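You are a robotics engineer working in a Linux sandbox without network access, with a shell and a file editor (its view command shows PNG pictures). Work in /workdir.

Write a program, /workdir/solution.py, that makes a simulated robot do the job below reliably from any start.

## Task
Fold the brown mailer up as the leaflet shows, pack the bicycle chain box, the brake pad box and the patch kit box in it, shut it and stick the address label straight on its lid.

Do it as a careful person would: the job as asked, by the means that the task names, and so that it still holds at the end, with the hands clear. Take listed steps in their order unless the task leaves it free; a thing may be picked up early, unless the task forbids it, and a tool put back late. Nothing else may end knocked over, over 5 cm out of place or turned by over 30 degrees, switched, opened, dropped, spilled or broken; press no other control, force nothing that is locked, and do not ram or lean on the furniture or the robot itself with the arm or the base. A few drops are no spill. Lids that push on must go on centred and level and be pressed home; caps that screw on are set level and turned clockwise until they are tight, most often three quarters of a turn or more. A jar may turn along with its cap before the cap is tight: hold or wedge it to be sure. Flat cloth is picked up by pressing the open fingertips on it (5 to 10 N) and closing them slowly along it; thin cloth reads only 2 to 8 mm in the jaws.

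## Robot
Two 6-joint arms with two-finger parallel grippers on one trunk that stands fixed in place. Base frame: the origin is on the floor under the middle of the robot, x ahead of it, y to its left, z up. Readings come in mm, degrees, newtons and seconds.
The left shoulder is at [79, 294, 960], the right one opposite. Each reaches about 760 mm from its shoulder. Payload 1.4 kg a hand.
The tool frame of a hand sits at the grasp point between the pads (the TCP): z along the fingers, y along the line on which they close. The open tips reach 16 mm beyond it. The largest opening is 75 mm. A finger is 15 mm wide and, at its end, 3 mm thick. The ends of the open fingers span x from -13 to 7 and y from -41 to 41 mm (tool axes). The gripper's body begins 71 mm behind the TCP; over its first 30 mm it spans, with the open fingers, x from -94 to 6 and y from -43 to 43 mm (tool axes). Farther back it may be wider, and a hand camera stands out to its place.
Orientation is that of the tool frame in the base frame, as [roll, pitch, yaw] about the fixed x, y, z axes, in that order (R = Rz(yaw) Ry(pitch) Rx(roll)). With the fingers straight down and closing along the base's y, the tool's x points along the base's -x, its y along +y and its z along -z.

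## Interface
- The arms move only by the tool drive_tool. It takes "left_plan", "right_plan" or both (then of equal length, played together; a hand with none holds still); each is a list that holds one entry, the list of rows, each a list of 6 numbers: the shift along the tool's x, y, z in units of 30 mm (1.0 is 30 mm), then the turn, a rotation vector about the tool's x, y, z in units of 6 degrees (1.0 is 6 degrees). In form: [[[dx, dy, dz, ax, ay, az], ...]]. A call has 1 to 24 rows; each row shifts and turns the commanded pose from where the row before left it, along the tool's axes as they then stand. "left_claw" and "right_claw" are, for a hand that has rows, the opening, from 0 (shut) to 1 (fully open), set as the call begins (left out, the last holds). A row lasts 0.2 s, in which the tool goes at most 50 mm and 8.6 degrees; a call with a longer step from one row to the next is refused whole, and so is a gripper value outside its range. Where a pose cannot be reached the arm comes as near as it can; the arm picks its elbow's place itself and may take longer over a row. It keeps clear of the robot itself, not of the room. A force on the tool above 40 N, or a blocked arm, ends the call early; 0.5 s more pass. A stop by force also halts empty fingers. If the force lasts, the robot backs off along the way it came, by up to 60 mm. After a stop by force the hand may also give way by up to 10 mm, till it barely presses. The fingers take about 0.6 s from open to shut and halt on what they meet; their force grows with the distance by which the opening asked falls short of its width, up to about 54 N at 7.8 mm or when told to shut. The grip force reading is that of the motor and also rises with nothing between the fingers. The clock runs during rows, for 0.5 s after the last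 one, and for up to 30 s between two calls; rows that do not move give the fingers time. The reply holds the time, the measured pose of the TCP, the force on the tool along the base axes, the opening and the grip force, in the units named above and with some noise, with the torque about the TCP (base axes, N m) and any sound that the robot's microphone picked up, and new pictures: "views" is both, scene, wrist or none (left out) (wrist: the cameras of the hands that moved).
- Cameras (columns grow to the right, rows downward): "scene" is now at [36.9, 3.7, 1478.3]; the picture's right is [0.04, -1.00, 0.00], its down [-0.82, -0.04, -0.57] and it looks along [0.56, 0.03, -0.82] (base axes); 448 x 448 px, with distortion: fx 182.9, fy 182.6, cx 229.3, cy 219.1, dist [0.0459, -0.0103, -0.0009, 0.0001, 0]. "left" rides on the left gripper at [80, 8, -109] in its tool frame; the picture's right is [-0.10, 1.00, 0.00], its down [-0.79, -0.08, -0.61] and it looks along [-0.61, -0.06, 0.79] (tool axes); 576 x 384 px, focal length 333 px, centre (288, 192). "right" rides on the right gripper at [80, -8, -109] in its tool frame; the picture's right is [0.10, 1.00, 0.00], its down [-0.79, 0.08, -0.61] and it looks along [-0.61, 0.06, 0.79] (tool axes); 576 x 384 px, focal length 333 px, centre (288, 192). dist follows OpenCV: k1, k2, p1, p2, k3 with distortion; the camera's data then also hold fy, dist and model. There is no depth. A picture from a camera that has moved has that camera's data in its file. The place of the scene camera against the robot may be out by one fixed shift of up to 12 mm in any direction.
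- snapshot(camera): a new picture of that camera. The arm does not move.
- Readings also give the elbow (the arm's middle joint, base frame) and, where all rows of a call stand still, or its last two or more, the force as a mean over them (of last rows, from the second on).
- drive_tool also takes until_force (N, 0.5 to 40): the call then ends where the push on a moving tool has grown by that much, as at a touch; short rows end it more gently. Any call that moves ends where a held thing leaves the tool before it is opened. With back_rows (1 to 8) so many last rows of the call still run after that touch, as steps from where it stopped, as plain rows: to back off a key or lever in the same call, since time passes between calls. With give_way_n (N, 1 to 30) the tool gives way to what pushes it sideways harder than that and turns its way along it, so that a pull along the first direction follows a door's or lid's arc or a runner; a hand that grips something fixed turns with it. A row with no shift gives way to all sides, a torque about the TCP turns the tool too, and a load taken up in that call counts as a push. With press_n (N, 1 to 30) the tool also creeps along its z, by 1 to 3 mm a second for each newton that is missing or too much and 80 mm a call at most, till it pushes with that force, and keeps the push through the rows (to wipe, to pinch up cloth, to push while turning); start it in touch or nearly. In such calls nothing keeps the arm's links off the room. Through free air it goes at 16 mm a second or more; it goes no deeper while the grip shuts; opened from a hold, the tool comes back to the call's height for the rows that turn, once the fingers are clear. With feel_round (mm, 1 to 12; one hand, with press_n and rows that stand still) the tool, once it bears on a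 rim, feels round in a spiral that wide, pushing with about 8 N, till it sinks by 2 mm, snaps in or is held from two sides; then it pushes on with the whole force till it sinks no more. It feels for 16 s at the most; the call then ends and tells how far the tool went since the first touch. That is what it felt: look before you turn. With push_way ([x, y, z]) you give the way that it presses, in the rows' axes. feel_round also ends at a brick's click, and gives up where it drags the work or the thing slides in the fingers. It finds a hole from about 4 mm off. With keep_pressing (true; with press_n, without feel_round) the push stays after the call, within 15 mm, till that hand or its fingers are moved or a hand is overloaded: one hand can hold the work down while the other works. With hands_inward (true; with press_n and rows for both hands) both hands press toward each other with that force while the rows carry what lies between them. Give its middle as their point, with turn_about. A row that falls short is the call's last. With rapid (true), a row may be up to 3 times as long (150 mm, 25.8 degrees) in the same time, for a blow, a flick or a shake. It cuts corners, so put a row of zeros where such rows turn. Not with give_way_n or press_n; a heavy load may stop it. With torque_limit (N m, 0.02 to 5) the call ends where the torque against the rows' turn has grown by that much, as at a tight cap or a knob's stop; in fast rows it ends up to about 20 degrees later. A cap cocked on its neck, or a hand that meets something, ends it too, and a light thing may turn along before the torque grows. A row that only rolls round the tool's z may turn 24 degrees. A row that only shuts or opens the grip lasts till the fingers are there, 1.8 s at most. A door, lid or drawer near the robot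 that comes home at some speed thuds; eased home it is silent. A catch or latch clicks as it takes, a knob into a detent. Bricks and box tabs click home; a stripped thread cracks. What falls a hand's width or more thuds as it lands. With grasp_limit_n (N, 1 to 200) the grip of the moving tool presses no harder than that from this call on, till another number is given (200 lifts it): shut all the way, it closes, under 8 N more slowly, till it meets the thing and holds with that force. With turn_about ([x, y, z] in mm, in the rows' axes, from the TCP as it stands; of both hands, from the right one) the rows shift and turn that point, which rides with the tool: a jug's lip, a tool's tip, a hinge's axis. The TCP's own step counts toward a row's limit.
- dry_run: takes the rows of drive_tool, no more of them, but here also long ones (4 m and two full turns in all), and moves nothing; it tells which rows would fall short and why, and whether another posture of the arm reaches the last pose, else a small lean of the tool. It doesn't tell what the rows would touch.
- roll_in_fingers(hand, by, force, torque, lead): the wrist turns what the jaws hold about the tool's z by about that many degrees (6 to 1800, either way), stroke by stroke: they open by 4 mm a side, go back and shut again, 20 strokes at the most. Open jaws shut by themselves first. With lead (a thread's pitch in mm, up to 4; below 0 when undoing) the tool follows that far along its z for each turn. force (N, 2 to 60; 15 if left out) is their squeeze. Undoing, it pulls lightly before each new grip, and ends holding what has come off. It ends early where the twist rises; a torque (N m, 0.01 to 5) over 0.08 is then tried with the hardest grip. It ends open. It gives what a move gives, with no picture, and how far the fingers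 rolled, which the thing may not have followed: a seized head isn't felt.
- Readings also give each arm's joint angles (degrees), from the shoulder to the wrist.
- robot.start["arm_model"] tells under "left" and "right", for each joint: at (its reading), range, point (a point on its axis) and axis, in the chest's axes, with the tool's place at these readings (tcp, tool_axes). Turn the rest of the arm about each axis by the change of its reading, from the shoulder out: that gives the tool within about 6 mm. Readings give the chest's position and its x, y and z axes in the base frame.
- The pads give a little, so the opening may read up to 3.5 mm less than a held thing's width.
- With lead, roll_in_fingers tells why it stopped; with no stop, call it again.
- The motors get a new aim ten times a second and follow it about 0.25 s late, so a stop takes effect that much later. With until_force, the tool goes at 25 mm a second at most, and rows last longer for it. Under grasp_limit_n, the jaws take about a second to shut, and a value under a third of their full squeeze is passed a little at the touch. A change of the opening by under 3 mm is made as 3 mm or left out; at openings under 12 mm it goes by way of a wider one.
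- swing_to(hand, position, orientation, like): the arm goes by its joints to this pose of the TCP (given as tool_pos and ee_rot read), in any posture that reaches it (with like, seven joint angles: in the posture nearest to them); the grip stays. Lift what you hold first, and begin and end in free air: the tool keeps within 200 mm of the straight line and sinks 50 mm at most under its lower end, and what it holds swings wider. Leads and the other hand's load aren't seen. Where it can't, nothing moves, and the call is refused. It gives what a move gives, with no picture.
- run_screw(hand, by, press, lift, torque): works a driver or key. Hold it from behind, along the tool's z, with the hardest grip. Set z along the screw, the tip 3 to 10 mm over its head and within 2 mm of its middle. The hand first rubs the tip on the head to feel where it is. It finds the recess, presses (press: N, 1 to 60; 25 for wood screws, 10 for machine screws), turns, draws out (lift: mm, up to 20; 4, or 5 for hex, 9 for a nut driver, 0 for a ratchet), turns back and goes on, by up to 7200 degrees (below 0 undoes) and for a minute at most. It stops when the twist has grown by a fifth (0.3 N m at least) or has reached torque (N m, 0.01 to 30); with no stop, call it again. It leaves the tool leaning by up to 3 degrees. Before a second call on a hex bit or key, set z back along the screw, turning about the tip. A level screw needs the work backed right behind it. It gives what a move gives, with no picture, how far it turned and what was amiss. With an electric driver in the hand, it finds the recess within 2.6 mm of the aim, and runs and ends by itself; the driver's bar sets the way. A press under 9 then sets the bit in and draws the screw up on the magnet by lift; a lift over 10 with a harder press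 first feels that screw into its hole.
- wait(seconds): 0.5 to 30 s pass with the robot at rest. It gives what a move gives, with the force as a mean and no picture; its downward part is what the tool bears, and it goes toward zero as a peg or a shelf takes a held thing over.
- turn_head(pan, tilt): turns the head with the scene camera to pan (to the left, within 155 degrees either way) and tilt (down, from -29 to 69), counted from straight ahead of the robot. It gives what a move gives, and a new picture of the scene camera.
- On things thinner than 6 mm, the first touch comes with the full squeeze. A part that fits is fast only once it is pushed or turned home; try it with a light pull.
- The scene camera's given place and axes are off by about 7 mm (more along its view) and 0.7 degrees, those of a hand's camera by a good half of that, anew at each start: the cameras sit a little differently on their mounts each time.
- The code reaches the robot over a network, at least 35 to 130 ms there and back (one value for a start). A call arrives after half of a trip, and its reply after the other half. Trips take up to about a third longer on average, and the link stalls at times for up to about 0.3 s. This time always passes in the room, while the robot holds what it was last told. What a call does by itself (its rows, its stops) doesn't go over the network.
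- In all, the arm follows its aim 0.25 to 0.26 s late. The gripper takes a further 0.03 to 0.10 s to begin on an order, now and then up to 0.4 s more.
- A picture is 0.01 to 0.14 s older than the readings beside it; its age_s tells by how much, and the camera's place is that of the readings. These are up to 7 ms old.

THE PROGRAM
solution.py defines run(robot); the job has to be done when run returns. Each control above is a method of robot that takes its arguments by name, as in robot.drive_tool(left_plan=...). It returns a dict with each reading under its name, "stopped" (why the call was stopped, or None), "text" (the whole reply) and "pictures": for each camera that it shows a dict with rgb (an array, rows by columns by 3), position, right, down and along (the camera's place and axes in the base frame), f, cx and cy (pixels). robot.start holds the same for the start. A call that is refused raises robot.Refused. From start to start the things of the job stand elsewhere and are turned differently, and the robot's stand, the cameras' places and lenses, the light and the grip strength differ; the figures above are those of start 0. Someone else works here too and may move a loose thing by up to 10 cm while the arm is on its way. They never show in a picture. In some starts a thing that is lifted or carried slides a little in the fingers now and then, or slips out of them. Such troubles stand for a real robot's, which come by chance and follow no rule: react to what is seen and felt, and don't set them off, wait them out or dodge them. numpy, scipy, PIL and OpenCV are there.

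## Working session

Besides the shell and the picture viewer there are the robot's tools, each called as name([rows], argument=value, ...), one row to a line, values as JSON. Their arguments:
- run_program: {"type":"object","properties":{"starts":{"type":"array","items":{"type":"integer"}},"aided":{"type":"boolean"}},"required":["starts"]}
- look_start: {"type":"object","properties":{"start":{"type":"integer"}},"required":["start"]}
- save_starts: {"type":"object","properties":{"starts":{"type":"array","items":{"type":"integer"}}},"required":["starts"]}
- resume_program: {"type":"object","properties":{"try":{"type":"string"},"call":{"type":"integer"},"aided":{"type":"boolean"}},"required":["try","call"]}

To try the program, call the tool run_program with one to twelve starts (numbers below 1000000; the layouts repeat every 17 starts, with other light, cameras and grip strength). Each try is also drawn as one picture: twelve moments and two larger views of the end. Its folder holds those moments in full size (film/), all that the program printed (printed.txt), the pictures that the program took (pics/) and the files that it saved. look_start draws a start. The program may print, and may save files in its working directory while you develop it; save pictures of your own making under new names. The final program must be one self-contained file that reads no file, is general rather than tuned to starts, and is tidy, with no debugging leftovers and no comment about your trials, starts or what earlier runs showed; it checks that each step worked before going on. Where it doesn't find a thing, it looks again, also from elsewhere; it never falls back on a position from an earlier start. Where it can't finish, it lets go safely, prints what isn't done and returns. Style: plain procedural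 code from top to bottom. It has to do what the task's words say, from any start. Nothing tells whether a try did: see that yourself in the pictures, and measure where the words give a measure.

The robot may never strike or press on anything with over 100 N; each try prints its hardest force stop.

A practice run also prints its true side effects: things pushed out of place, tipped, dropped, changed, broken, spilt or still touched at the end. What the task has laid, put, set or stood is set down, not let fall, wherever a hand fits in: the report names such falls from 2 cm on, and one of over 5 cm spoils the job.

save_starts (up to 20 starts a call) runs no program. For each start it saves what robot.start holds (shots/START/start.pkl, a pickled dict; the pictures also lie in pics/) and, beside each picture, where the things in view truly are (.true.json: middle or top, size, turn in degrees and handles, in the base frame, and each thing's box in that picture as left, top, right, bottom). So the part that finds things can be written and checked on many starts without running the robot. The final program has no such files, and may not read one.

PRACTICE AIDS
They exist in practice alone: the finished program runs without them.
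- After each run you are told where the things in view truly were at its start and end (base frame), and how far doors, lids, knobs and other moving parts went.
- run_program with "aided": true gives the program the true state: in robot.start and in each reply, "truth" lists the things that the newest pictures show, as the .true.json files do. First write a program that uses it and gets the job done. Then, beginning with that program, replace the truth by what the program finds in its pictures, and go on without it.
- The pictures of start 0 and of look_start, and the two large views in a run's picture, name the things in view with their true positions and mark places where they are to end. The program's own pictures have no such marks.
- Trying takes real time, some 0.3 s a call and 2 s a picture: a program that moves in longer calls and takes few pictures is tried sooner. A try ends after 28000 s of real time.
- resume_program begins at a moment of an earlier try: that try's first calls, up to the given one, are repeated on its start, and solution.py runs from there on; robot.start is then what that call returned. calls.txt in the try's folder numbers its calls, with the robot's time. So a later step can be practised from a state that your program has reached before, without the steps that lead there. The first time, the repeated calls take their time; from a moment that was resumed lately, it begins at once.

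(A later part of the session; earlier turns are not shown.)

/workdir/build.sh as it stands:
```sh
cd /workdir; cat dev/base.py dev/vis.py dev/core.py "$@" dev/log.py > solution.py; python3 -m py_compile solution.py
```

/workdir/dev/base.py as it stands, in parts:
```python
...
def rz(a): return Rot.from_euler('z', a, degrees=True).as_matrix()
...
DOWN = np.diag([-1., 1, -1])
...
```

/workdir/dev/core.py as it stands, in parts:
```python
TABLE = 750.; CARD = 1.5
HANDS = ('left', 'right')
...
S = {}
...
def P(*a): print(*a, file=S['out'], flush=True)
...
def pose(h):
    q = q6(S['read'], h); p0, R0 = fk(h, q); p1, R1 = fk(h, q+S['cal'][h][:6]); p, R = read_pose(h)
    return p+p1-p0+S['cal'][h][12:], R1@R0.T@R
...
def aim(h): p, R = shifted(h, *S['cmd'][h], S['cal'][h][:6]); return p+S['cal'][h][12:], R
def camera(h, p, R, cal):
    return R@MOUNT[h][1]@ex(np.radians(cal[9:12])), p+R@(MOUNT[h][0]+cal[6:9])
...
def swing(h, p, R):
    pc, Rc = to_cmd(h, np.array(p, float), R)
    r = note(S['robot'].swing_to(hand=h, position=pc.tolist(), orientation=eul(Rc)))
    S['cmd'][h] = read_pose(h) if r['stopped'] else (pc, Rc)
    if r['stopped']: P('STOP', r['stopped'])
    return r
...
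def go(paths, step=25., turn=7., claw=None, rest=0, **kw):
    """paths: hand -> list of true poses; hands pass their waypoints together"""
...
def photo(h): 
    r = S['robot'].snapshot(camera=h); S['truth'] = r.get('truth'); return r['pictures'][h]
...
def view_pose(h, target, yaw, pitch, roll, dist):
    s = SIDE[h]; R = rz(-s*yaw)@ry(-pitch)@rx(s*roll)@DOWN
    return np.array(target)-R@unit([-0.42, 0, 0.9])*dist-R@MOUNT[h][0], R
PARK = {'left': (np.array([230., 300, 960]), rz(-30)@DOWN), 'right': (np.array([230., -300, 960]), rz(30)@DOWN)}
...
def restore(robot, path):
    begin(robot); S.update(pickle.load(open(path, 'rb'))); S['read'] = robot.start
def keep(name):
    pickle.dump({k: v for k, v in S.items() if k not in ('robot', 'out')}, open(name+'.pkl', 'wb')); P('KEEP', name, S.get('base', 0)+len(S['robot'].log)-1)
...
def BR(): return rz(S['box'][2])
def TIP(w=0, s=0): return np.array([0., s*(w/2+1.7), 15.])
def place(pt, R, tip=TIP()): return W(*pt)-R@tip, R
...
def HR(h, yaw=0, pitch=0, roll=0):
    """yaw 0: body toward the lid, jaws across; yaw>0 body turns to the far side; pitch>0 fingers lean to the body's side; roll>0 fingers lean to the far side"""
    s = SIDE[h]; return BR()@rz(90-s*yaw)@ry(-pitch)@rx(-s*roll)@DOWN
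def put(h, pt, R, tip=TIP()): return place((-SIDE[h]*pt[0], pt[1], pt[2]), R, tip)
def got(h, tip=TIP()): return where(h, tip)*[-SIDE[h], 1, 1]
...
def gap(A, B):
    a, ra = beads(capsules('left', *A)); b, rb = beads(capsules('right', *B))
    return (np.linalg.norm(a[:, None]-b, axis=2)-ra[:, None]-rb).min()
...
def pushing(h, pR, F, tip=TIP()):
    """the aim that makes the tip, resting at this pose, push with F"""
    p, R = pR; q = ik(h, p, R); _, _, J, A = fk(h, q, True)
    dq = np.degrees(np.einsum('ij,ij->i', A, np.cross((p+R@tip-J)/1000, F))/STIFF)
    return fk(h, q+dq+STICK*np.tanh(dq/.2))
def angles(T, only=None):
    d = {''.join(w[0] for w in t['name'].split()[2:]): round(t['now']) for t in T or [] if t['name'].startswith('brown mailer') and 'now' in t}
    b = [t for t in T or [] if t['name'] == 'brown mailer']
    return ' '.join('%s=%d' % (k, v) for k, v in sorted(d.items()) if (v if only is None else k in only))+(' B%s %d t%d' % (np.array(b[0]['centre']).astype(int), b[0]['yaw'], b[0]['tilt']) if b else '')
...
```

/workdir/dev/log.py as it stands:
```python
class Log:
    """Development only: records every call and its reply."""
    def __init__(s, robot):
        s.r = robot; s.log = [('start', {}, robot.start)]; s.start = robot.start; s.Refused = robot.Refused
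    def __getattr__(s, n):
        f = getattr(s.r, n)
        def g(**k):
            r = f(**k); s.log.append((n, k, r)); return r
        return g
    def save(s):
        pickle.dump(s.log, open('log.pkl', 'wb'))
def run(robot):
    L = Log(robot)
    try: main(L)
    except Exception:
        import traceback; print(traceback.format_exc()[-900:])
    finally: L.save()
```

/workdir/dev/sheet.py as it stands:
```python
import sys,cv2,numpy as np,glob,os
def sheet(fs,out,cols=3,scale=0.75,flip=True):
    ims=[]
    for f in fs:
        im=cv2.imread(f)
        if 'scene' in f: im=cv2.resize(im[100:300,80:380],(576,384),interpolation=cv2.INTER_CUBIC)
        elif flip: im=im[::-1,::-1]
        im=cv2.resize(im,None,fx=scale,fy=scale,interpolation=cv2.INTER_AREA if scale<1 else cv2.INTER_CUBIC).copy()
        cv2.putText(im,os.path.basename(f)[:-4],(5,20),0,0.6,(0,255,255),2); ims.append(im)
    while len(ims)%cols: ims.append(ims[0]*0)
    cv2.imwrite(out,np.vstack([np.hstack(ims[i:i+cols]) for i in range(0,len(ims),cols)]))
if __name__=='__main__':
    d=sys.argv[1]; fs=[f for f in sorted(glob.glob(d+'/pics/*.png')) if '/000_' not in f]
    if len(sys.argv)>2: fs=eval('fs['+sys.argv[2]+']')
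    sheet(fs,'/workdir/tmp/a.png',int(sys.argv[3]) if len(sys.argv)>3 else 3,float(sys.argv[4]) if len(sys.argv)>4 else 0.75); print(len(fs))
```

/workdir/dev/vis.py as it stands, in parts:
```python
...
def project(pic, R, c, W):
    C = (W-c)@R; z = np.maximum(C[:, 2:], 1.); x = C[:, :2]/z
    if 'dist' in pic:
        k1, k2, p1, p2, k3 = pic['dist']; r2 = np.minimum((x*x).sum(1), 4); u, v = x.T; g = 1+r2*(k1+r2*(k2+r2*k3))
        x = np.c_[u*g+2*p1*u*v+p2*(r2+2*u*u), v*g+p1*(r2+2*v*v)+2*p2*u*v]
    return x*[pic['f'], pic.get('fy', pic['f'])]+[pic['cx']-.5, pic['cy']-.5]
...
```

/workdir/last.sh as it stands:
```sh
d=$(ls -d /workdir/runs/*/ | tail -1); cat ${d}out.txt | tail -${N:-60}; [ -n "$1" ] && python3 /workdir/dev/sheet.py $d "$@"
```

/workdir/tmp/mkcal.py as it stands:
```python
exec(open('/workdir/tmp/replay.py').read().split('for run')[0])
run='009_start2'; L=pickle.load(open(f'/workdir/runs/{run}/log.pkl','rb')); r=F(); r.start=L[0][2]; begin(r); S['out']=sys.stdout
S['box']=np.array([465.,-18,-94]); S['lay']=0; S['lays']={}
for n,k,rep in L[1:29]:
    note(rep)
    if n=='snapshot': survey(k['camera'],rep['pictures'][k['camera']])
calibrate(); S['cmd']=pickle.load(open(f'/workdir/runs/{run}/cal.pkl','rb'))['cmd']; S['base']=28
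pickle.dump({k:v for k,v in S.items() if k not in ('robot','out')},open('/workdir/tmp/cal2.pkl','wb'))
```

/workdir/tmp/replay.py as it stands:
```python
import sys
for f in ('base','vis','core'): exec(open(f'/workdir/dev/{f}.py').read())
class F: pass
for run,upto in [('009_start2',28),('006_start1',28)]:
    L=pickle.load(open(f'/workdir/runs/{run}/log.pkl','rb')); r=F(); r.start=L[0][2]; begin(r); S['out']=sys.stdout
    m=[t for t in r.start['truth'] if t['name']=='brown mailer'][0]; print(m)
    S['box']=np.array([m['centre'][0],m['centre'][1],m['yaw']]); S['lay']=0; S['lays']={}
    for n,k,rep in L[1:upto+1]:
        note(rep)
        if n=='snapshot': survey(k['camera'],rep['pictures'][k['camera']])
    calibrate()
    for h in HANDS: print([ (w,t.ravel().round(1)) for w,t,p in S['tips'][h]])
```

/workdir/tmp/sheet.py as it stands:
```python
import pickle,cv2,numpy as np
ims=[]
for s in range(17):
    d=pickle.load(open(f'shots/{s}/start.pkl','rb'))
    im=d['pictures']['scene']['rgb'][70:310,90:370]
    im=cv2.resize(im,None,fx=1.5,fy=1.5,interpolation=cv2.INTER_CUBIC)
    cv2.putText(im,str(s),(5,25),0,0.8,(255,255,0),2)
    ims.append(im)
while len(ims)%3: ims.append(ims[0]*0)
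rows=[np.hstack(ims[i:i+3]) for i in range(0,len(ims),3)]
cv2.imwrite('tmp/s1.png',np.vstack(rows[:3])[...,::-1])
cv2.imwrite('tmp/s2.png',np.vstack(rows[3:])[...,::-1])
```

resume_program(try="009_start2", call=28, aided=true)

```text
start 2: the program ran to its end; ended at 102 s after 36 calls; force stops 0; side effects: spares mailer is still touched; picture: runs/012_start2/film.png
truly, at the start (base frame, mm): brown mailer middle [465.0, -18.0, 751.0], turned -94.0 degrees; bicycle chain box middle [426.0, 272.0, 760.0], turned 103.0 degrees; brown mailer inside top [469.0, -19.0, 753.0], turned -94.0 degrees; patch kit box middle [453.0, -437.0, 760.0], turned 0.0 degrees; address label middle [599.0, -314.0, 826.0], turned -80.0 degrees; brown mailer right front ear middle [382.0, -118.0, 751.0], turned to -0.0 degrees (shut 90.0, open 0.0); brown mailer right inner wall middle [452.0, -195.0, 751.0], turned to -0.0 degrees (shut 90.0, open 0.0); brown mailer right wall top middle [454.0, -165.0, 751.0], turned to -0.0 degrees (shut 90.0, open 0.0); brown mailer left front ear middle [398.0, 93.0, 751.0], turned to -0.0 degrees (shut 90.0, open 0.0); brown mailer right outer wall middle [456.0, -134.0, 751.0], turned to -0.0 degrees (shut 90.0, open 0.0); brown mailer front wall middle [389.0, -13.0, 751.0], turned to 0.0 degrees (shut 90.0, open 0.0); brown mailer left outer wall middle [474.0, 97.0, 751.0], turned to -0.0 degrees (shut 90.0, open 0.0); brown mailer left wall top middle [476.0, 128.0, 751.0], turned to -0.0 degrees (shut 90.0, open 0.0); brown mailer left inner wall middle [478.0, 158.0, 751.0], turned to -0.0 degrees (shut 90.0, open 0.0); brown mailer right back ear middle [532.0, -130.0, 751.0], turned to 0.0 degrees (shut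 90.0, open 0.0); brown mailer left back ear middle [548.0, 82.0, 751.0], turned to 0.0 degrees (shut 90.0, open 0.0)
truly, at the end (base frame, mm): brown mailer middle [465.0, -18.0, 751.0], turned -94.0 degrees; bicycle chain box middle [426.0, 272.0, 760.0], turned 103.0 degrees; brown mailer inside top [469.0, -19.0, 753.0], turned -94.0 degrees; brake pad box middle [596.0, 279.0, 759.0], turned 172.0 degrees; patch kit box middle [453.0, -437.0, 760.0], turned 0.0 degrees; brown mailer back wall middle [542.0, -24.0, 752.0], turned to 0.2 degrees (shut 90.0, open 0.0); brown mailer right back ear middle [532.0, -130.0, 752.0], turned to 0.0 degrees (shut 90.0, open 0.0); brown mailer right outer wall middle [456.0, -134.0, 752.0], turned to 0.0 degrees (shut 90.0, open 0.0); brown mailer lid middle [616.0, -30.0, 752.0], turned to -0.0 degrees (shut 90.0, open 0.0); brown mailer front wall middle [389.0, -13.0, 752.0], turned to 0.0 degrees (shut 90.0, open 0.0); brown mailer left front ear middle [398.0, 93.0, 752.0], turned to -0.0 degrees (shut 90.0, open 0.0); brown mailer left back ear middle [548.0, 82.0, 752.0], turned to 0.0 degrees (shut 90.0, open 0.0); brown mailer left outer wall middle [474.0, 97.0, 752.0], turned to 0.0 degrees (shut 90.0, open 0.0); brown mailer right lid wing middle [609.0, -127.0, 752.0], turned to -0.0 degrees (shut 90.0, open 0.0); brown mailer right wall top middle [454.0, -165.0, 752.0], turned to -0.0 degrees (shut 90.0, open 0.0); brown mailer right front ear middle [382.0, -119.0, 752.0], turned to -0.0 degrees (shut 90.0, open 0.0)
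truly, parts that move: brown mailer right front ear turns from 90 (shut) to 0 (open) degrees: -0 at the start, -0 to -0 on the way, -0 at the end; brown mailer right inner wall turns from 90 (shut) to 0 (open) degrees: -0 at the start, -0 to -0 on the way, -0 at the end; brown mailer right wall top turns from 90 (shut) to 0 (open) degrees: -0 at the start, -0 to -0 on the way, -0 at the end; brown mailer left front ear turns from 90 (shut) to 0 (open) degrees: -0 at the start, -0 to -0 on the way, -0 at the end; brown mailer right outer wall turns from 90 (shut) to 0 (open) degrees: -0 at the start, -0 to 0.1 on the way, 0 at the end; brown mailer front wall turns from 90 (shut) to 0 (open) degrees: 0 at the start, 0 to 7.9 on the way, 0 at the end; brown mailer left outer wall turns from 90 (shut) to 0 (open) degrees: -0 at the start, -0 to -0 on the way, 0 at the end; brown mailer left wall top turns from 90 (shut) to 0 (open) degrees: -0 at the start, -0 to -0 on the way, -0 at the end
```

```bash
cd /workdir && sh last.sh
```

```text
[ 2.4 37.7 -3.2] [-0.72, -0.67, 17.91]
down [  43.8 -109.7    0.5] [-0.8  0.4  3.5]  B[465 -18 751] -94 t0
in [  44.4 -104.9    1.3] [-4.3  0.4  0. ]  B[465 -18 751] -94 t0
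5 [  44.7 -104.4    6.9] [-2.8 -0.1 -2. ] fw=5 B[465 -18 752] -94 t0
15 [  44.7 -104.    10.7] [-3.6 -0.2 -2.5] fw=8 B[465 -18 752] -94 t0
30 [ 38.9 -79.   33.5] [ 0.9 -0.2  0.5]  B[465 -18 751] -94 t0
60 [ 44.  -71.1  38.3] [-2.3  2.2 -1.2]  B[465 -18 751] -94 t0
back [ 47.9 -90.4  15.3] [ 1.4 -1.8 -0.3]  B[465 -18 751] -94 t0
90 [ 44.5 -49.2  43.9] [-3.2  2.9  0.2]  B[465 -18 751] -94 t0
back [ 46.6 -84.   26.2] [ 2.  -1.4  0.3]  B[465 -18 751] -94 t0
wait [ 46.6 -84.   26.2] [ 2.  -1.4  0.3]  B[465 -18 751] -94 t0
STOP None ['left hand out of reach, approached as far as the arm can: row 9 (row 9: the arm would meet the other arm; short by 6.0 mm and 0.0 degrees)']
120 [ 43.7 -43.7  45. ] [-2.1  0.8 -1.1]  B[465 -18 751] -94 t0
back [ 47.4 -78.7  31.1] [ 5.2 -4.5 -1.3]  B[465 -18 751] -94 t0
wait [ 47.4 -78.7  31.1] [ 5.2 -4.5 -1.3]  B[465 -18 751] -94 t0
STOP None ['left hand out of reach, approached as far as the arm can: row 8 (row 8: the arm would meet the other arm; short by 5.0 mm and 0.0 degrees)']
120 held [ 45.  -41.9  43.9] [-1.3  1.8 -0.5]  B[465 -18 751] -94 t0
back [ 47.4 -78.5  29.8] [ 1.6 -1.9 -0.2]  B[465 -18 751] -94 t0
KEEP front 64
```

```bash
cd /workdir
cat > dev/e8.py <<'E'
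def main(robot):
    restore(robot,'/workdir/tmp/cal2.pkl')
    Rr=HR('right',30,15,30); hp=put('right',(25,-35,2),Rr)
    swing('right',*put('right',(25,-35,60),Rr)); go({'right':[put('right',(25,-35,10),Rr),hp,pushing('right',hp,[0,0,-22])]},claw={'right':0},step=8,rest=2)
    P(got('right'),S['read']['right_mean force'])
    h='left'; t=TIP(75,1); Y=-70
    def st(n): photo(h); P(n,got(h,t),np.array(S['read']['left_wrist_force']),angles(S['truth']))
    R=HR(h,0,0,5); P('gap',gap(put(h,(130,Y,0),R,t),aim('right')),gap(put(h,(70,Y,40),R,t),aim('right')))
    swing(h,*put(h,(134,Y,50),R,t))
    go({h:[put(h,(134,Y,30),R,t)]},claw={h:75}); d=put(h,(134,Y,0),R,t)
    go({h:[put(h,(134,Y,6),R,t),pushing(h,d,[0,0,-1.5],t)]},step=8,rest=2); st('down')
    def arc(a,r): return put(h,(85+r*np.cos(np.radians(a)),Y,r*np.sin(np.radians(a))),R,t)
    def ps(a,N,T): c,s=np.cos(np.radians(a)),np.sin(np.radians(a)); return pushing(h,arc(a,46.5),BR()@[N*c+T*s,.2*N,-N*s+T*c],t)
    go({h:[ps(0,7,-1.5)]},step=5,rest=2); st('in')
    go({h:[ps(0,7,0),ps(10,7,1.)]},step=3,rest=2); st('10')
    go({h:[ps(25,6,1)]},step=3,rest=2); st('25')
    go({h:[ps(45,3,1)]},step=3,rest=2); st('45')
    R=HR(h,0,0,25)
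    go({h:[arc(50,38)]},step=6); st('50')
    go({h:[arc(5,40)]},step=6); st('back')
    go({h:[arc(a,34) for a in (50,70,90)]},step=6); st('90')
    go({h:[arc(a,38) for a in (50,20)]},step=6); st('back')
    robot.wait(seconds=10); st('wait')
    go({h:[arc(a,34) for a in (70,90,130)]},step=6); st('130')
    go({h:[arc(a,38) for a in (90,50,30)]},step=6); st('back')
    robot.wait(seconds=10); st('wait')
    go({h:[put(h,(140,Y,70),R,t)]},step=12)
    Y=-22; R=HR(h,0,0,5)
    def arc(a,r): return put(h,(88.4+r*np.cos(np.radians(a)),Y,r*np.sin(np.radians(a))),R,t)
    def ps(a,N,T): c,s=np.cos(np.radians(a)),np.sin(np.radians(a)); return pushing(h,arc(a,117),BR()@[N*c+T*s,0,-N*s+T*c],t)
    go({h:[put(h,(208,Y,70),R,t),put(h,(208,Y,30),R,t)]}); d=put(h,(208,Y,0),R,t)
    go({h:[put(h,(208,Y,6),R,t),pushing(h,d,[0,0,-1.5],t)]},step=8,rest=2); st('down')
    go({h:[ps(0,5,-1.5)]},step=5,rest=2); st('in')
    go({h:[ps(0,5,0),ps(10,4,.7)]},step=3,rest=2); st('10')
    go({h:[ps(25,2,.7)]},step=3,rest=2); st('25')
    go({h:[arc(40,100)]},step=6); st('40')
    go({h:[arc(5,110)]},step=6); st('back')
    keep('front')
E
sh build.sh dev/e8.py
```

```text
(no output)
```

resume_program(try="009_start2", call=28, aided=true)

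```text
start 2: the program ran to its end; ended at 104 s after 44 calls; force stops 0; side effects: spares mailer is still touched; picture: runs/013_start2/film.png
truly, at the start (base frame, mm): brown mailer middle [465.0, -18.0, 751.0], turned -94.0 degrees; bicycle chain box middle [426.0, 272.0, 760.0], turned 103.0 degrees; brown mailer inside top [469.0, -19.0, 753.0], turned -94.0 degrees; patch kit box middle [453.0, -437.0, 760.0], turned 0.0 degrees; address label middle [599.0, -314.0, 826.0], turned -80.0 degrees; brown mailer right front ear middle [382.0, -118.0, 751.0], turned to -0.0 degrees (shut 90.0, open 0.0); brown mailer right inner wall middle [452.0, -195.0, 751.0], turned to -0.0 degrees (shut 90.0, open 0.0); brown mailer right wall top middle [454.0, -165.0, 751.0], turned to -0.0 degrees (shut 90.0, open 0.0); brown mailer left front ear middle [398.0, 93.0, 751.0], turned to -0.0 degrees (shut 90.0, open 0.0); brown mailer right outer wall middle [456.0, -134.0, 751.0], turned to -0.0 degrees (shut 90.0, open 0.0); brown mailer front wall middle [389.0, -13.0, 751.0], turned to 0.0 degrees (shut 90.0, open 0.0); brown mailer left outer wall middle [474.0, 97.0, 751.0], turned to -0.0 degrees (shut 90.0, open 0.0); brown mailer left wall top middle [476.0, 128.0, 751.0], turned to -0.0 degrees (shut 90.0, open 0.0); brown mailer left inner wall middle [478.0, 158.0, 751.0], turned to -0.0 degrees (shut 90.0, open 0.0); brown mailer right back ear middle [532.0, -130.0, 751.0], turned to 0.0 degrees (shut 90.0, open 0.0); brown mailer left back ear middle [548.0, 82.0, 751.0], turned to 0.0 degrees (shut 90.0, open 0.0)
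truly, at the end (base frame, mm): brown mailer middle [465.0, -19.0, 751.0], turned -94.0 degrees; bicycle chain box middle [426.0, 272.0, 760.0], turned 103.0 degrees; brown mailer inside top [469.0, -19.0, 753.0], turned -94.0 degrees; brake pad box middle [596.0, 279.0, 759.0], turned 172.0 degrees; brown mailer left wall top middle [476.0, 128.0, 752.0], turned to 0.1 degrees (shut 90.0, open 0.0); brown mailer left inner wall middle [478.0, 158.0, 752.0], turned to 0.2 degrees (shut 90.0, open 0.0); brown mailer left outer wall middle [474.0, 97.0, 752.0], turned to 0.2 degrees (shut 90.0, open 0.0); brown mailer front wall middle [389.0, -13.0, 752.0], turned to 0.0 degrees (shut 90.0, open 0.0); brown mailer left front ear middle [398.0, 93.0, 755.0], turned to 9.2 degrees (shut 90.0, open 0.0); brown mailer right front ear middle [382.0, -119.0, 752.0], turned to 0.0 degrees (shut 90.0, open 0.0); brown mailer right outer wall middle [456.0, -134.0, 752.0], turned to 0.0 degrees (shut 90.0, open 0.0); brown mailer left back ear middle [548.0, 82.0, 752.0], turned to 0.0 degrees (shut 90.0, open 0.0); brown mailer back wall middle [542.0, -24.0, 752.0], turned to -0.0 degrees (shut 90.0, open 0.0); brown mailer right back ear middle [532.0, -130.0, 752.0], turned to 0.0 degrees (shut 90.0, open 0.0); brown mailer right inner wall middle [452.0, -195.0, 752.0], turned to -0.0 degrees (shut 90.0, open 0.0); brown mailer left lid wing middle [624.0, 67.0, 752.0], turned to 0.0 degrees (shut 90.0, open 0.0)
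truly, parts that move: brown mailer right front ear turns from 90 (shut) to 0 (open) degrees: -0 at the start, -0 to -0 on the way, 0 at the end; brown mailer right inner wall turns from 90 (shut) to 0 (open) degrees: -0 at the start, -0 to -0 on the way, -0 at the end; brown mailer right wall top turns from 90 (shut) to 0 (open) degrees: -0 at the start, -0 to -0 on the way, -0 at the end; brown mailer left front ear turns from 90 (shut) to 0 (open) degrees: -0 at the start, -0 to 25 on the way, 9.2 at the end; brown mailer right outer wall turns from 90 (shut) to 0 (open) degrees: -0 at the start, -0 to -0 on the way, 0 at the end; brown mailer front wall turns from 90 (shut) to 0 (open) degrees: 0 at the start, 0 to 0.3 on the way, 0 at the end; brown mailer left outer wall turns from 90 (shut) to 0 (open) degrees: -0 at the start, -0 to 6.1 on the way, 0.2 at the end; brown mailer left wall top turns from 90 (shut) to 0 (open) degrees: -0 at the start, -0 to 4 on the way, 0.1 at the end
```

```bash
cd /workdir && sh last.sh
```

```text
[ 27.5 -35.3  -2.8] [0.03, 0.08, 20.45]
gap 99.26488402826809 67.50501599293472
down [134.2 -70.8  -1.3] [-1.2  1.3  1.6]  B[465 -18 751] -94 t0
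in [126.5 -70.    0. ] [ 0.   5.4 -0.6] lfe=1 B[465 -18 751] -94 t0
10 [126.  -69.7   7.9] [-0.6  5.  -0.8] lfe=11 B[465 -18 751] -94 t0
25 [123.4 -69.7  18.4] [-0.6  4.   0. ] lfe=25 B[465 -19 751] -94 t0
45 [108.5 -69.1  29.2] [ 0.3  0.9 -0.1] lfe=12 B[465 -19 751] -94 t0
50 [109.4 -71.   27.4] [ 4.  -1.6 -2.4] lfe=12 B[465 -19 751] -94 t0
back [124.8 -68.6   6.4] [-0.1 -0.8  0.7] lfe=7 B[465 -19 751] -94 t0
90 [ 86.  -70.1  32.7] [-2.3  1.7  0. ] lfe=9 B[465 -19 751] -94 t0
back [121.2 -68.6  15.4] [-0.3 -0.3  0.1] lfe=9 B[465 -19 751] -94 t0
wait [121.2 -68.6  15.4] [-0.3 -0.3  0.1] lfe=9 B[465 -19 751] -94 t0
130 [ 65.7 -69.9  27.3] [-1.9  0.3  0. ] lfe=9 B[465 -19 751] -94 t0
back [118.6 -70.6  19.8] [-0.1 -1.   1. ] lfe=9 B[465 -19 751] -94 t0
wait [118.6 -70.6  19.8] [-0.1 -1.   1. ] lfe=9 B[465 -19 751] -94 t0
down [207.1 -24.2  -2.1] [-0.9  0.3  1.5] lfe=9 B[465 -19 751] -94 t0
in [201.  -24.2  -1.9] [-1.2  3.4  1.7] lfe=9 B[465 -19 751] -94 t0
10 [200.1 -23.6  18.2] [ 0.7  2.4 -0.3] lfe=9 liw=4 low=6 lwt=4 B[465 -19 751] -94 t0
25 [184.5 -21.4  44.3] [-0.1  0.4  0.1] lfe=9 B[465 -19 751] -94 t0
40 [166.3 -19.9  66.7] [-0.8  0.1 -0.8] lfe=9 B[465 -19 751] -94 t0
back [197.6 -20.6  12.2] [-0.2 -0.6  0.5] lfe=9 B[465 -19 751] -94 t0
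KEEP front 72
```

```bash
cd /workdir && ls runs/013_start2/film; python3 -c "
import cv2,glob
fs=sorted(glob.glob('runs/013_start2/film/*.png')); im=cv2.imread(fs[5]); print(im.shape); print(cv2.imread('runs/013_start2/film.png').shape)"
```

```text
00_29s.png
01_37s.png
02_45s.png
03_50s.png
04_56s.png
05_69s.png
06_75s.png
07_86s.png
08_91s.png
09_97s.png
10_104s.png
11_104s.png
(400, 640, 3)
(1000, 1280, 3)
```

View /workdir/runs/013_start2/film.png

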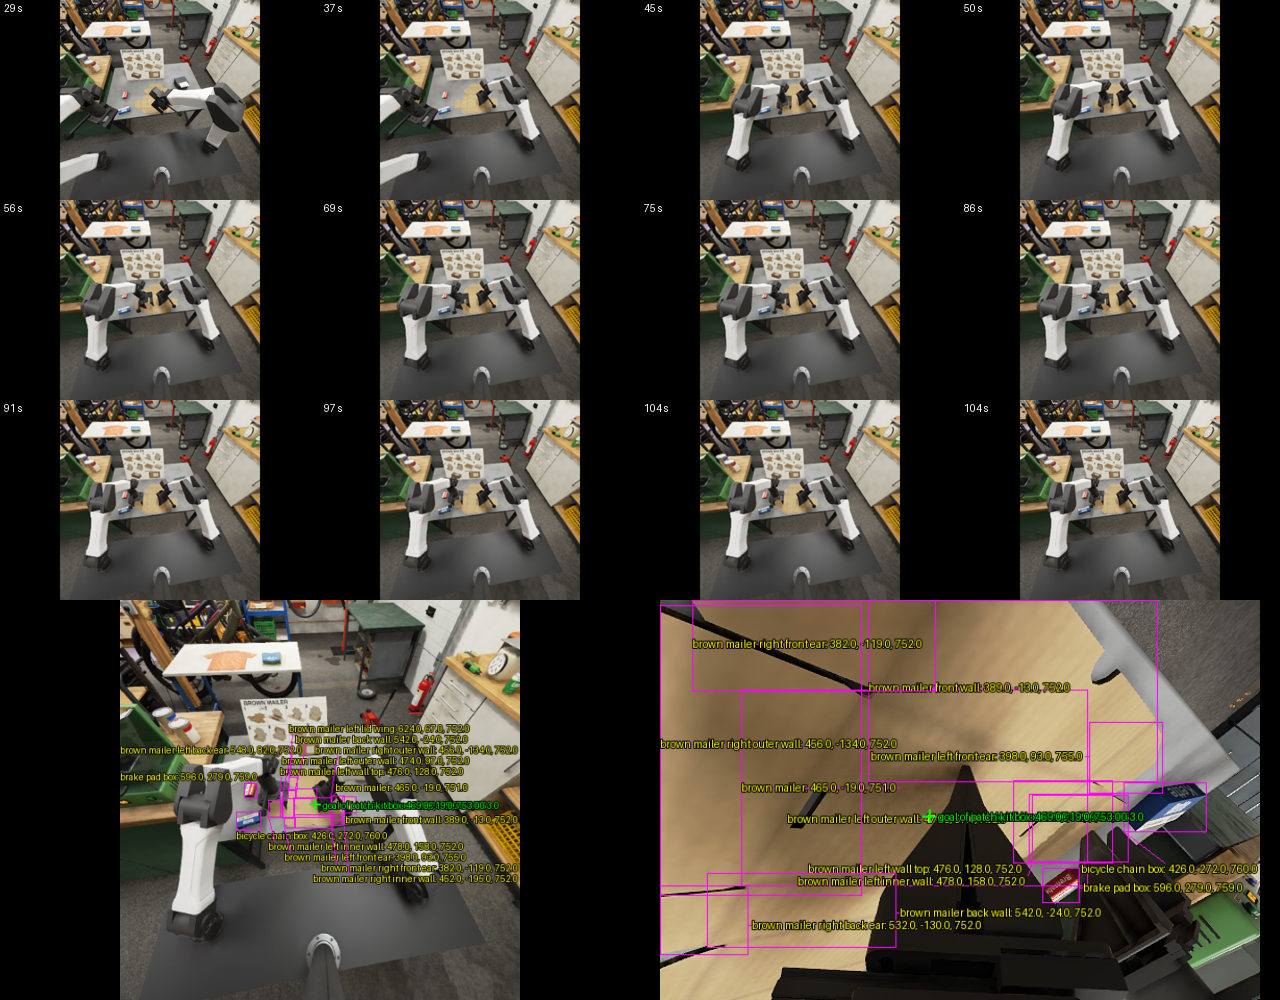

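```bash
cd /workdir
sed -i 's/CARD = 1.5/CARD = 3./; s/s\*(w\/2+1.7), 15.\]/s*(w\/2+1.7), 16.]/' dev/core.py && (cd tmp; python3 mkcal.py | tail -1)
cat > dev/e9.py <<'E'
def main(robot):
    restore(robot,'/workdir/tmp/cal2.pkl')
    swing('left',*view_pose('left',[420,-100,990],90,50,0,300))
    for yaw,w in ((0,75),(90,75),(90,0),(0,0),(135,0)):
        if yaw==0 and w: swing('right',[420,-100,900],rz(yaw)@DOWN)
        go({'right':[(np.array([420,-100,900.]),rz(yaw)@DOWN)]},claw={'right':w},rest=4); photo('left')
        S.setdefault('shape',[]).append((w,pose('right'),camera('left',*pose('left'),S['cal']['left'])))
    keep('shape')
    swing('left',*PARK['left'])
    Rr=HR('right',30,25,25); hp=put('right',(0,66,2),Rr)
    swing('right',*put('right',(0,66,60),Rr)); go({'right':[put('right',(0,66,10),Rr),hp,pushing('right',hp,[0,0,-22])]},claw={'right':0},step=8,rest=2)
    P(got('right'),S['read']['right_mean force'])
    h='left'; t=TIP(75,-1); X=45
    def st(n): photo(h); P(n,got(h,t),np.array(S['read']['left_wrist_force']),angles(S['truth']))
    R=HR(h,90,0,-5)
    swing(h,*put(h,(X,-110,50),R,t))
    go({h:[put(h,(X,-108,30),R,t)]},claw={h:75}); d=put(h,(X,-107,0),R,t)
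    go({h:[put(h,(X,-107,6),R,t),pushing(h,d,[0,0,-1.5],t)]},step=8,rest=2); st('down')
    def arc(a,r): return put(h,(X,49.2-r*np.cos(np.radians(a)),r*np.sin(np.radians(a))),R,t)
    def ps(a,N,T): c,s=np.cos(np.radians(a)),np.sin(np.radians(a)); return pushing(h,arc(a*.8,155),BR()@[.2*N,N*c+T*s,-N*s+T*c],t)
    go({h:[ps(0,7,-1.5)]},step=5,rest=2); st('in')
    go({h:[ps(0,7,0),ps(8,7,1.5)]},step=3,rest=2); st('8')
    go({h:[ps(16,7,1.5)]},step=3,rest=2); st('16')
    go({h:[ps(24,7,1.5)]},step=3,rest=2); st('24')
    go({h:[ps(32,7,1.5)]},step=3,rest=2); st('32')
    go({h:[ps(40,7,1.5)]},step=3,rest=2); st('40')
    go({h:[arc(30,170)]},step=10); st('out')
    keep('front')
E
sh build.sh dev/e9.py
```

```text
cal [-0.   0.3 -0.   3.  -0.9 -0.5  3.4  2.7  0.8 -0.   0.3  0.  -0.6 -0.5 -1.7] [-0.1  0.5 -0.1  4.3  1.7 -0.8  2.1 -1.1 -0.6  0.6 -0.2  0.   0.6  0.5 -2. ] [452.4 -22.6 -94.7] rms 0.65
```

resume_program(try="009_start2", call=28, aided=true)

```text
start 2: the program ran to its end; ended at 76 s after 34 calls; force stops 0; side effects: spares mailer front is still touched; spares mailer back is still touched; picture: runs/014_start2/film.png
truly, at the start (base frame, mm): brown mailer middle [465.0, -18.0, 751.0], turned -94.0 degrees; bicycle chain box middle [426.0, 272.0, 760.0], turned 103.0 degrees; brown mailer inside top [469.0, -19.0, 753.0], turned -94.0 degrees; patch kit box middle [453.0, -437.0, 760.0], turned 0.0 degrees; address label middle [599.0, -314.0, 826.0], turned -80.0 degrees; brown mailer right front ear middle [382.0, -118.0, 751.0], turned to -0.0 degrees (shut 90.0, open 0.0); brown mailer right inner wall middle [452.0, -195.0, 751.0], turned to -0.0 degrees (shut 90.0, open 0.0); brown mailer right wall top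 middle [454.0, -165.0, 751.0], turned to -0.0 degrees (shut 90.0, open 0.0); brown mailer left front ear middle [398.0, 93.0, 751.0], turned to -0.0 degrees (shut 90.0, open 0.0); brown mailer right outer wall middle [456.0, -134.0, 751.0], turned to -0.0 degrees (shut 90.0, open 0.0); brown mailer front wall middle [389.0, -13.0, 751.0], turned to 0.0 degrees (shut 90.0, open 0.0); brown mailer left outer wall middle [474.0, 97.0, 751.0], turned to -0.0 degrees (shut 90.0, open 0.0); brown mailer left wall top middle [476.0, 128.0, 751.0], turned to -0.0 degrees (shut 90.0, open 0.0); brown mailer left inner wall middle [478.0, 158.0, 751.0], turned to -0.0 degrees (shut 90.0, open 0.0); brown mailer right back ear middle [532.0, -130.0, 751.0], turned to 0.0 degrees (shut 90.0, open 0.0); brown mailer left back ear middle [548.0, 82.0, 751.0], turned to 0.0 degrees (shut 90.0, open 0.0)
truly, at the end (base frame, mm): brown mailer middle [465.0, -18.0, 752.0], turned -94.0 degrees; bicycle chain box middle [426.0, 272.0, 760.0], turned 103.0 degrees; brown mailer inside top [469.0, -19.0, 754.0], turned -94.0 degrees; brake pad box middle [596.0, 279.0, 759.0], turned 172.0 degrees; brown mailer back wall middle [542.0, -24.0, 751.0], turned to 0.9 degrees (shut 90.0, open 0.0); brown mailer front wall middle [389.0, -12.0, 754.0], turned to 0.0 degrees (shut 90.0, open 0.0); brown mailer left front ear middle [399.0, 93.0, 754.0], turned to -0.0 degrees (shut 90.0, open 0.0); brown mailer lid middle [616.0, -30.0, 751.0], turned to 0.0 degrees (shut 90.0, open 0.0); brown mailer right back ear middle [532.0, -130.0, 752.0], turned to 0.0 degrees (shut 90.0, open 0.0); brown mailer left outer wall middle [474.0, 97.0, 752.0], turned to 0.0 degrees (shut 90.0, open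 0.0); brown mailer left back ear middle [548.0, 82.0, 752.0], turned to 0.0 degrees (shut 90.0, open 0.0); brown mailer left wall top middle [477.0, 128.0, 752.0], turned to -0.0 degrees (shut 90.0, open 0.0); brown mailer right lid wing middle [609.0, -126.0, 752.0], turned to 0.0 degrees (shut 90.0, open 0.0); brown mailer right outer wall middle [457.0, -134.0, 752.0], turned to 0.0 degrees (shut 90.0, open 0.0); brown mailer left lid wing middle [624.0, 67.0, 752.0], turned to 0.0 degrees (shut 90.0, open 0.0); brown mailer left inner wall middle [479.0, 158.0, 752.0], turned to -0.0 degrees (shut 90.0, open 0.0)
truly, parts that move: brown mailer right front ear turns from 90 (shut) to 0 (open) degrees: -0 at the start, -0 to -0 on the way, -0 at the end; brown mailer right inner wall turns from 90 (shut) to 0 (open) degrees: -0 at the start, -0 to -0 on the way, -0 at the end; brown mailer right wall top turns from 90 (shut) to 0 (open) degrees: -0 at the start, -0 to -0 on the way, -0 at the end; brown mailer left front ear turns from 90 (shut) to 0 (open) degrees: -0 at the start, -0 to -0 on the way, -0 at the end; brown mailer right outer wall turns from 90 (shut) to 0 (open) degrees: -0 at the start, -0 to -0 on the way, 0 at the end; brown mailer front wall turns from 90 (shut) to 0 (open) degrees: 0 at the start, 0 to 0 on the way, 0 at the end; brown mailer left outer wall turns from 90 (shut) to 0 (open) degrees: -0 at the start, -0 to -0 on the way, 0 at the end; brown mailer left wall top turns from 90 (shut) to 0 (open) degrees: -0 at the start, -0 to -0 on the way, -0 at the end
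```

```bash
cd /workdir && sh last.sh 0:5 3 0.9
```

```text
KEEP shape 40
[-0.1 63.4 -3.2] [-1.94, -1.3, 22.16]
down [  44.1 -108.6    0.7] [ 0.5 -1.8  3.8]  B[465 -18 752] -94 t0
in [  46.  -103.6    3.3] [-6.   0.6 -1.1] bw=1 B[465 -18 752] -94 t1
8 [  46.3 -103.7    4.2] [-6.3  1.6 -0.1] bw=1 B[465 -18 752] -94 t1
STOP None ['left hand out of reach, approached as far as the arm can: row 1 (row 1: the arm would meet the other arm; short by 3.0 mm and 0.0 degrees)']
16 [  46.3 -103.7    4.2] [-6.   2.  -0.2] bw=1 B[465 -18 752] -94 t1
STOP None ['left hand out of reach, approached as far as the arm can: row 1 (row 1: the arm would meet the other arm; short by 3.0 mm and 0.0 degrees)']
24 [  46.3 -103.7    4.2] [-6.   1.7 -0.7] bw=1 B[465 -18 752] -94 t1
STOP None ['left hand out of reach, approached as far as the arm can: row 3 (row 3: the arm would meet the other arm; short by 3.0 mm and 0.0 degrees)']
32 [  46.3 -103.6    4.2] [-5.7  1.3 -0.9] bw=1 B[465 -18 752] -94 t1
STOP None ['left hand out of reach, approached as far as the arm can: row 1 (row 1: the arm would meet the other arm; short by 3.0 mm and 0.0 degrees)']
40 [  46.4 -103.6    4.2] [-5.8  0.5 -0.3] bw=1 B[465 -18 752] -94 t1
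STOP None ['left hand out of reach, approached as far as the arm can: row 1 (row 1: the arm would meet the other arm; short by 9.0 mm and 0.0 degrees)']
out [  46.4 -103.6    4.2] [-5.3  1.7 -0.5] bw=1 B[465 -18 752] -94 t1
KEEP front 62
5
```

View /workdir/tmp/a.png

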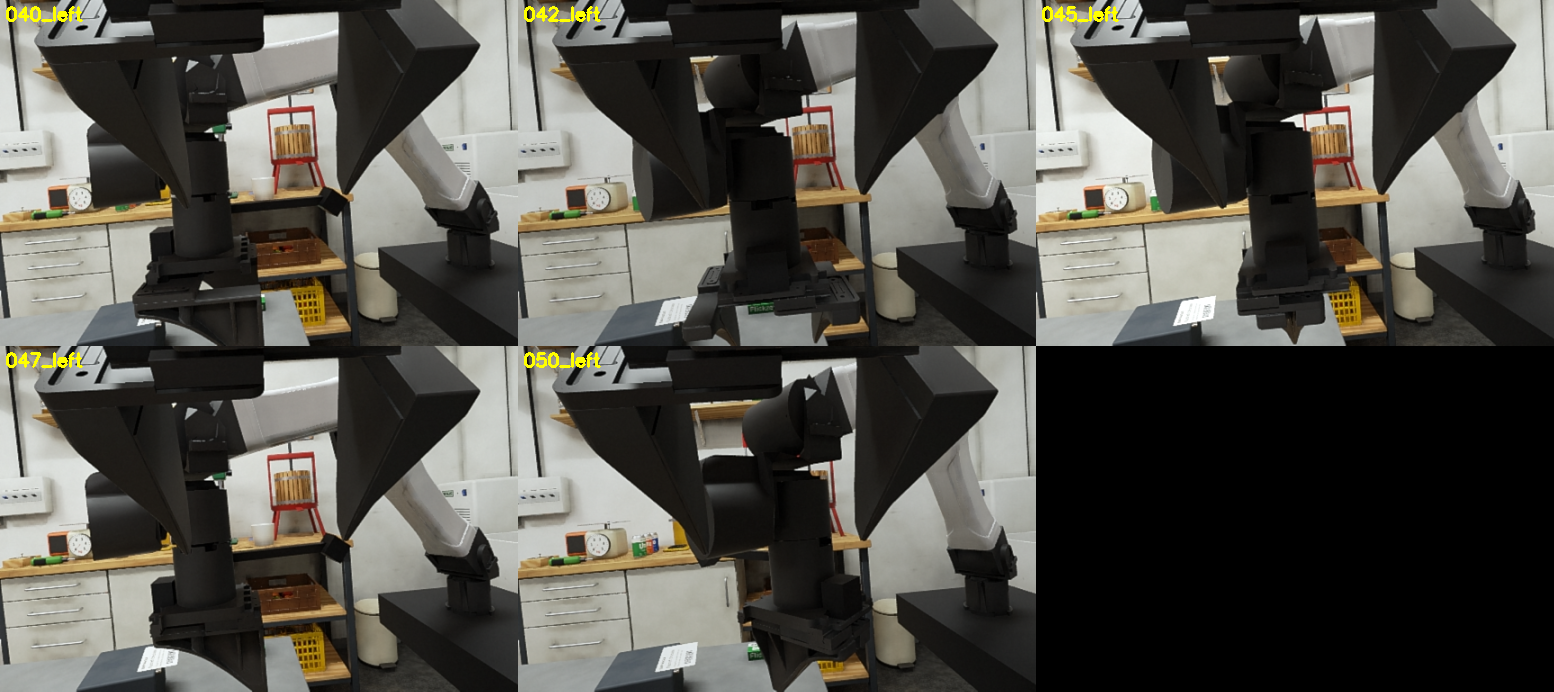

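```bash
cd /workdir/tmp && cat > t8.py <<'E'
exec(open('replay.py').read().split('for run')[0])
St=pickle.load(open('/workdir/runs/014_start2/shape.pkl','rb')); L=pickle.load(open('/workdir/runs/014_start2/log.pkl','rb'))
pics=[r['pictures']['left'] for n,k,r in L if n=='snapshot'][:5]; out=[]
for i in (3,1):
    (w,(p,R),(Rc,c)),pic=St['shape'][i],pics[i]
    g=(255*(pic['rgb']/255.)**.5).astype(np.uint8)[...,::-1]; im=cv2.resize(g,None,fx=3,fy=3,interpolation=cv2.INTER_CUBIC)
    pr=lambda v: tuple((project(pic,Rc,c,(p+R@np.array(v,float))[None])[0]*3+1).astype(int))
    im=np.ascontiguousarray(im[::-1,::-1]); H,Wd=im.shape[:2]; pf=lambda v:(Wd-1-pr(v)[0],H-1-pr(v)[1])
    for z in range(-260,21,20):
        for x in range(-160,101,20) if i==3 else range(-100,101,20):
            v=(x,0,z) if i==3 else (-60,x,z); cv2.circle(im,pf(v),3 if x==0 or z%100==0 else 2,(0,0,255) if x==0 or z%100==0 else (0,255,255),-1)
    out.append(im[100:,250:1250])
cv2.imwrite('a.png',cv2.resize(np.hstack(out),None,fx=.8,fy=.8,interpolation=cv2.INTER_AREA))
E
python3 t8.py
```

```text
(no output)
```

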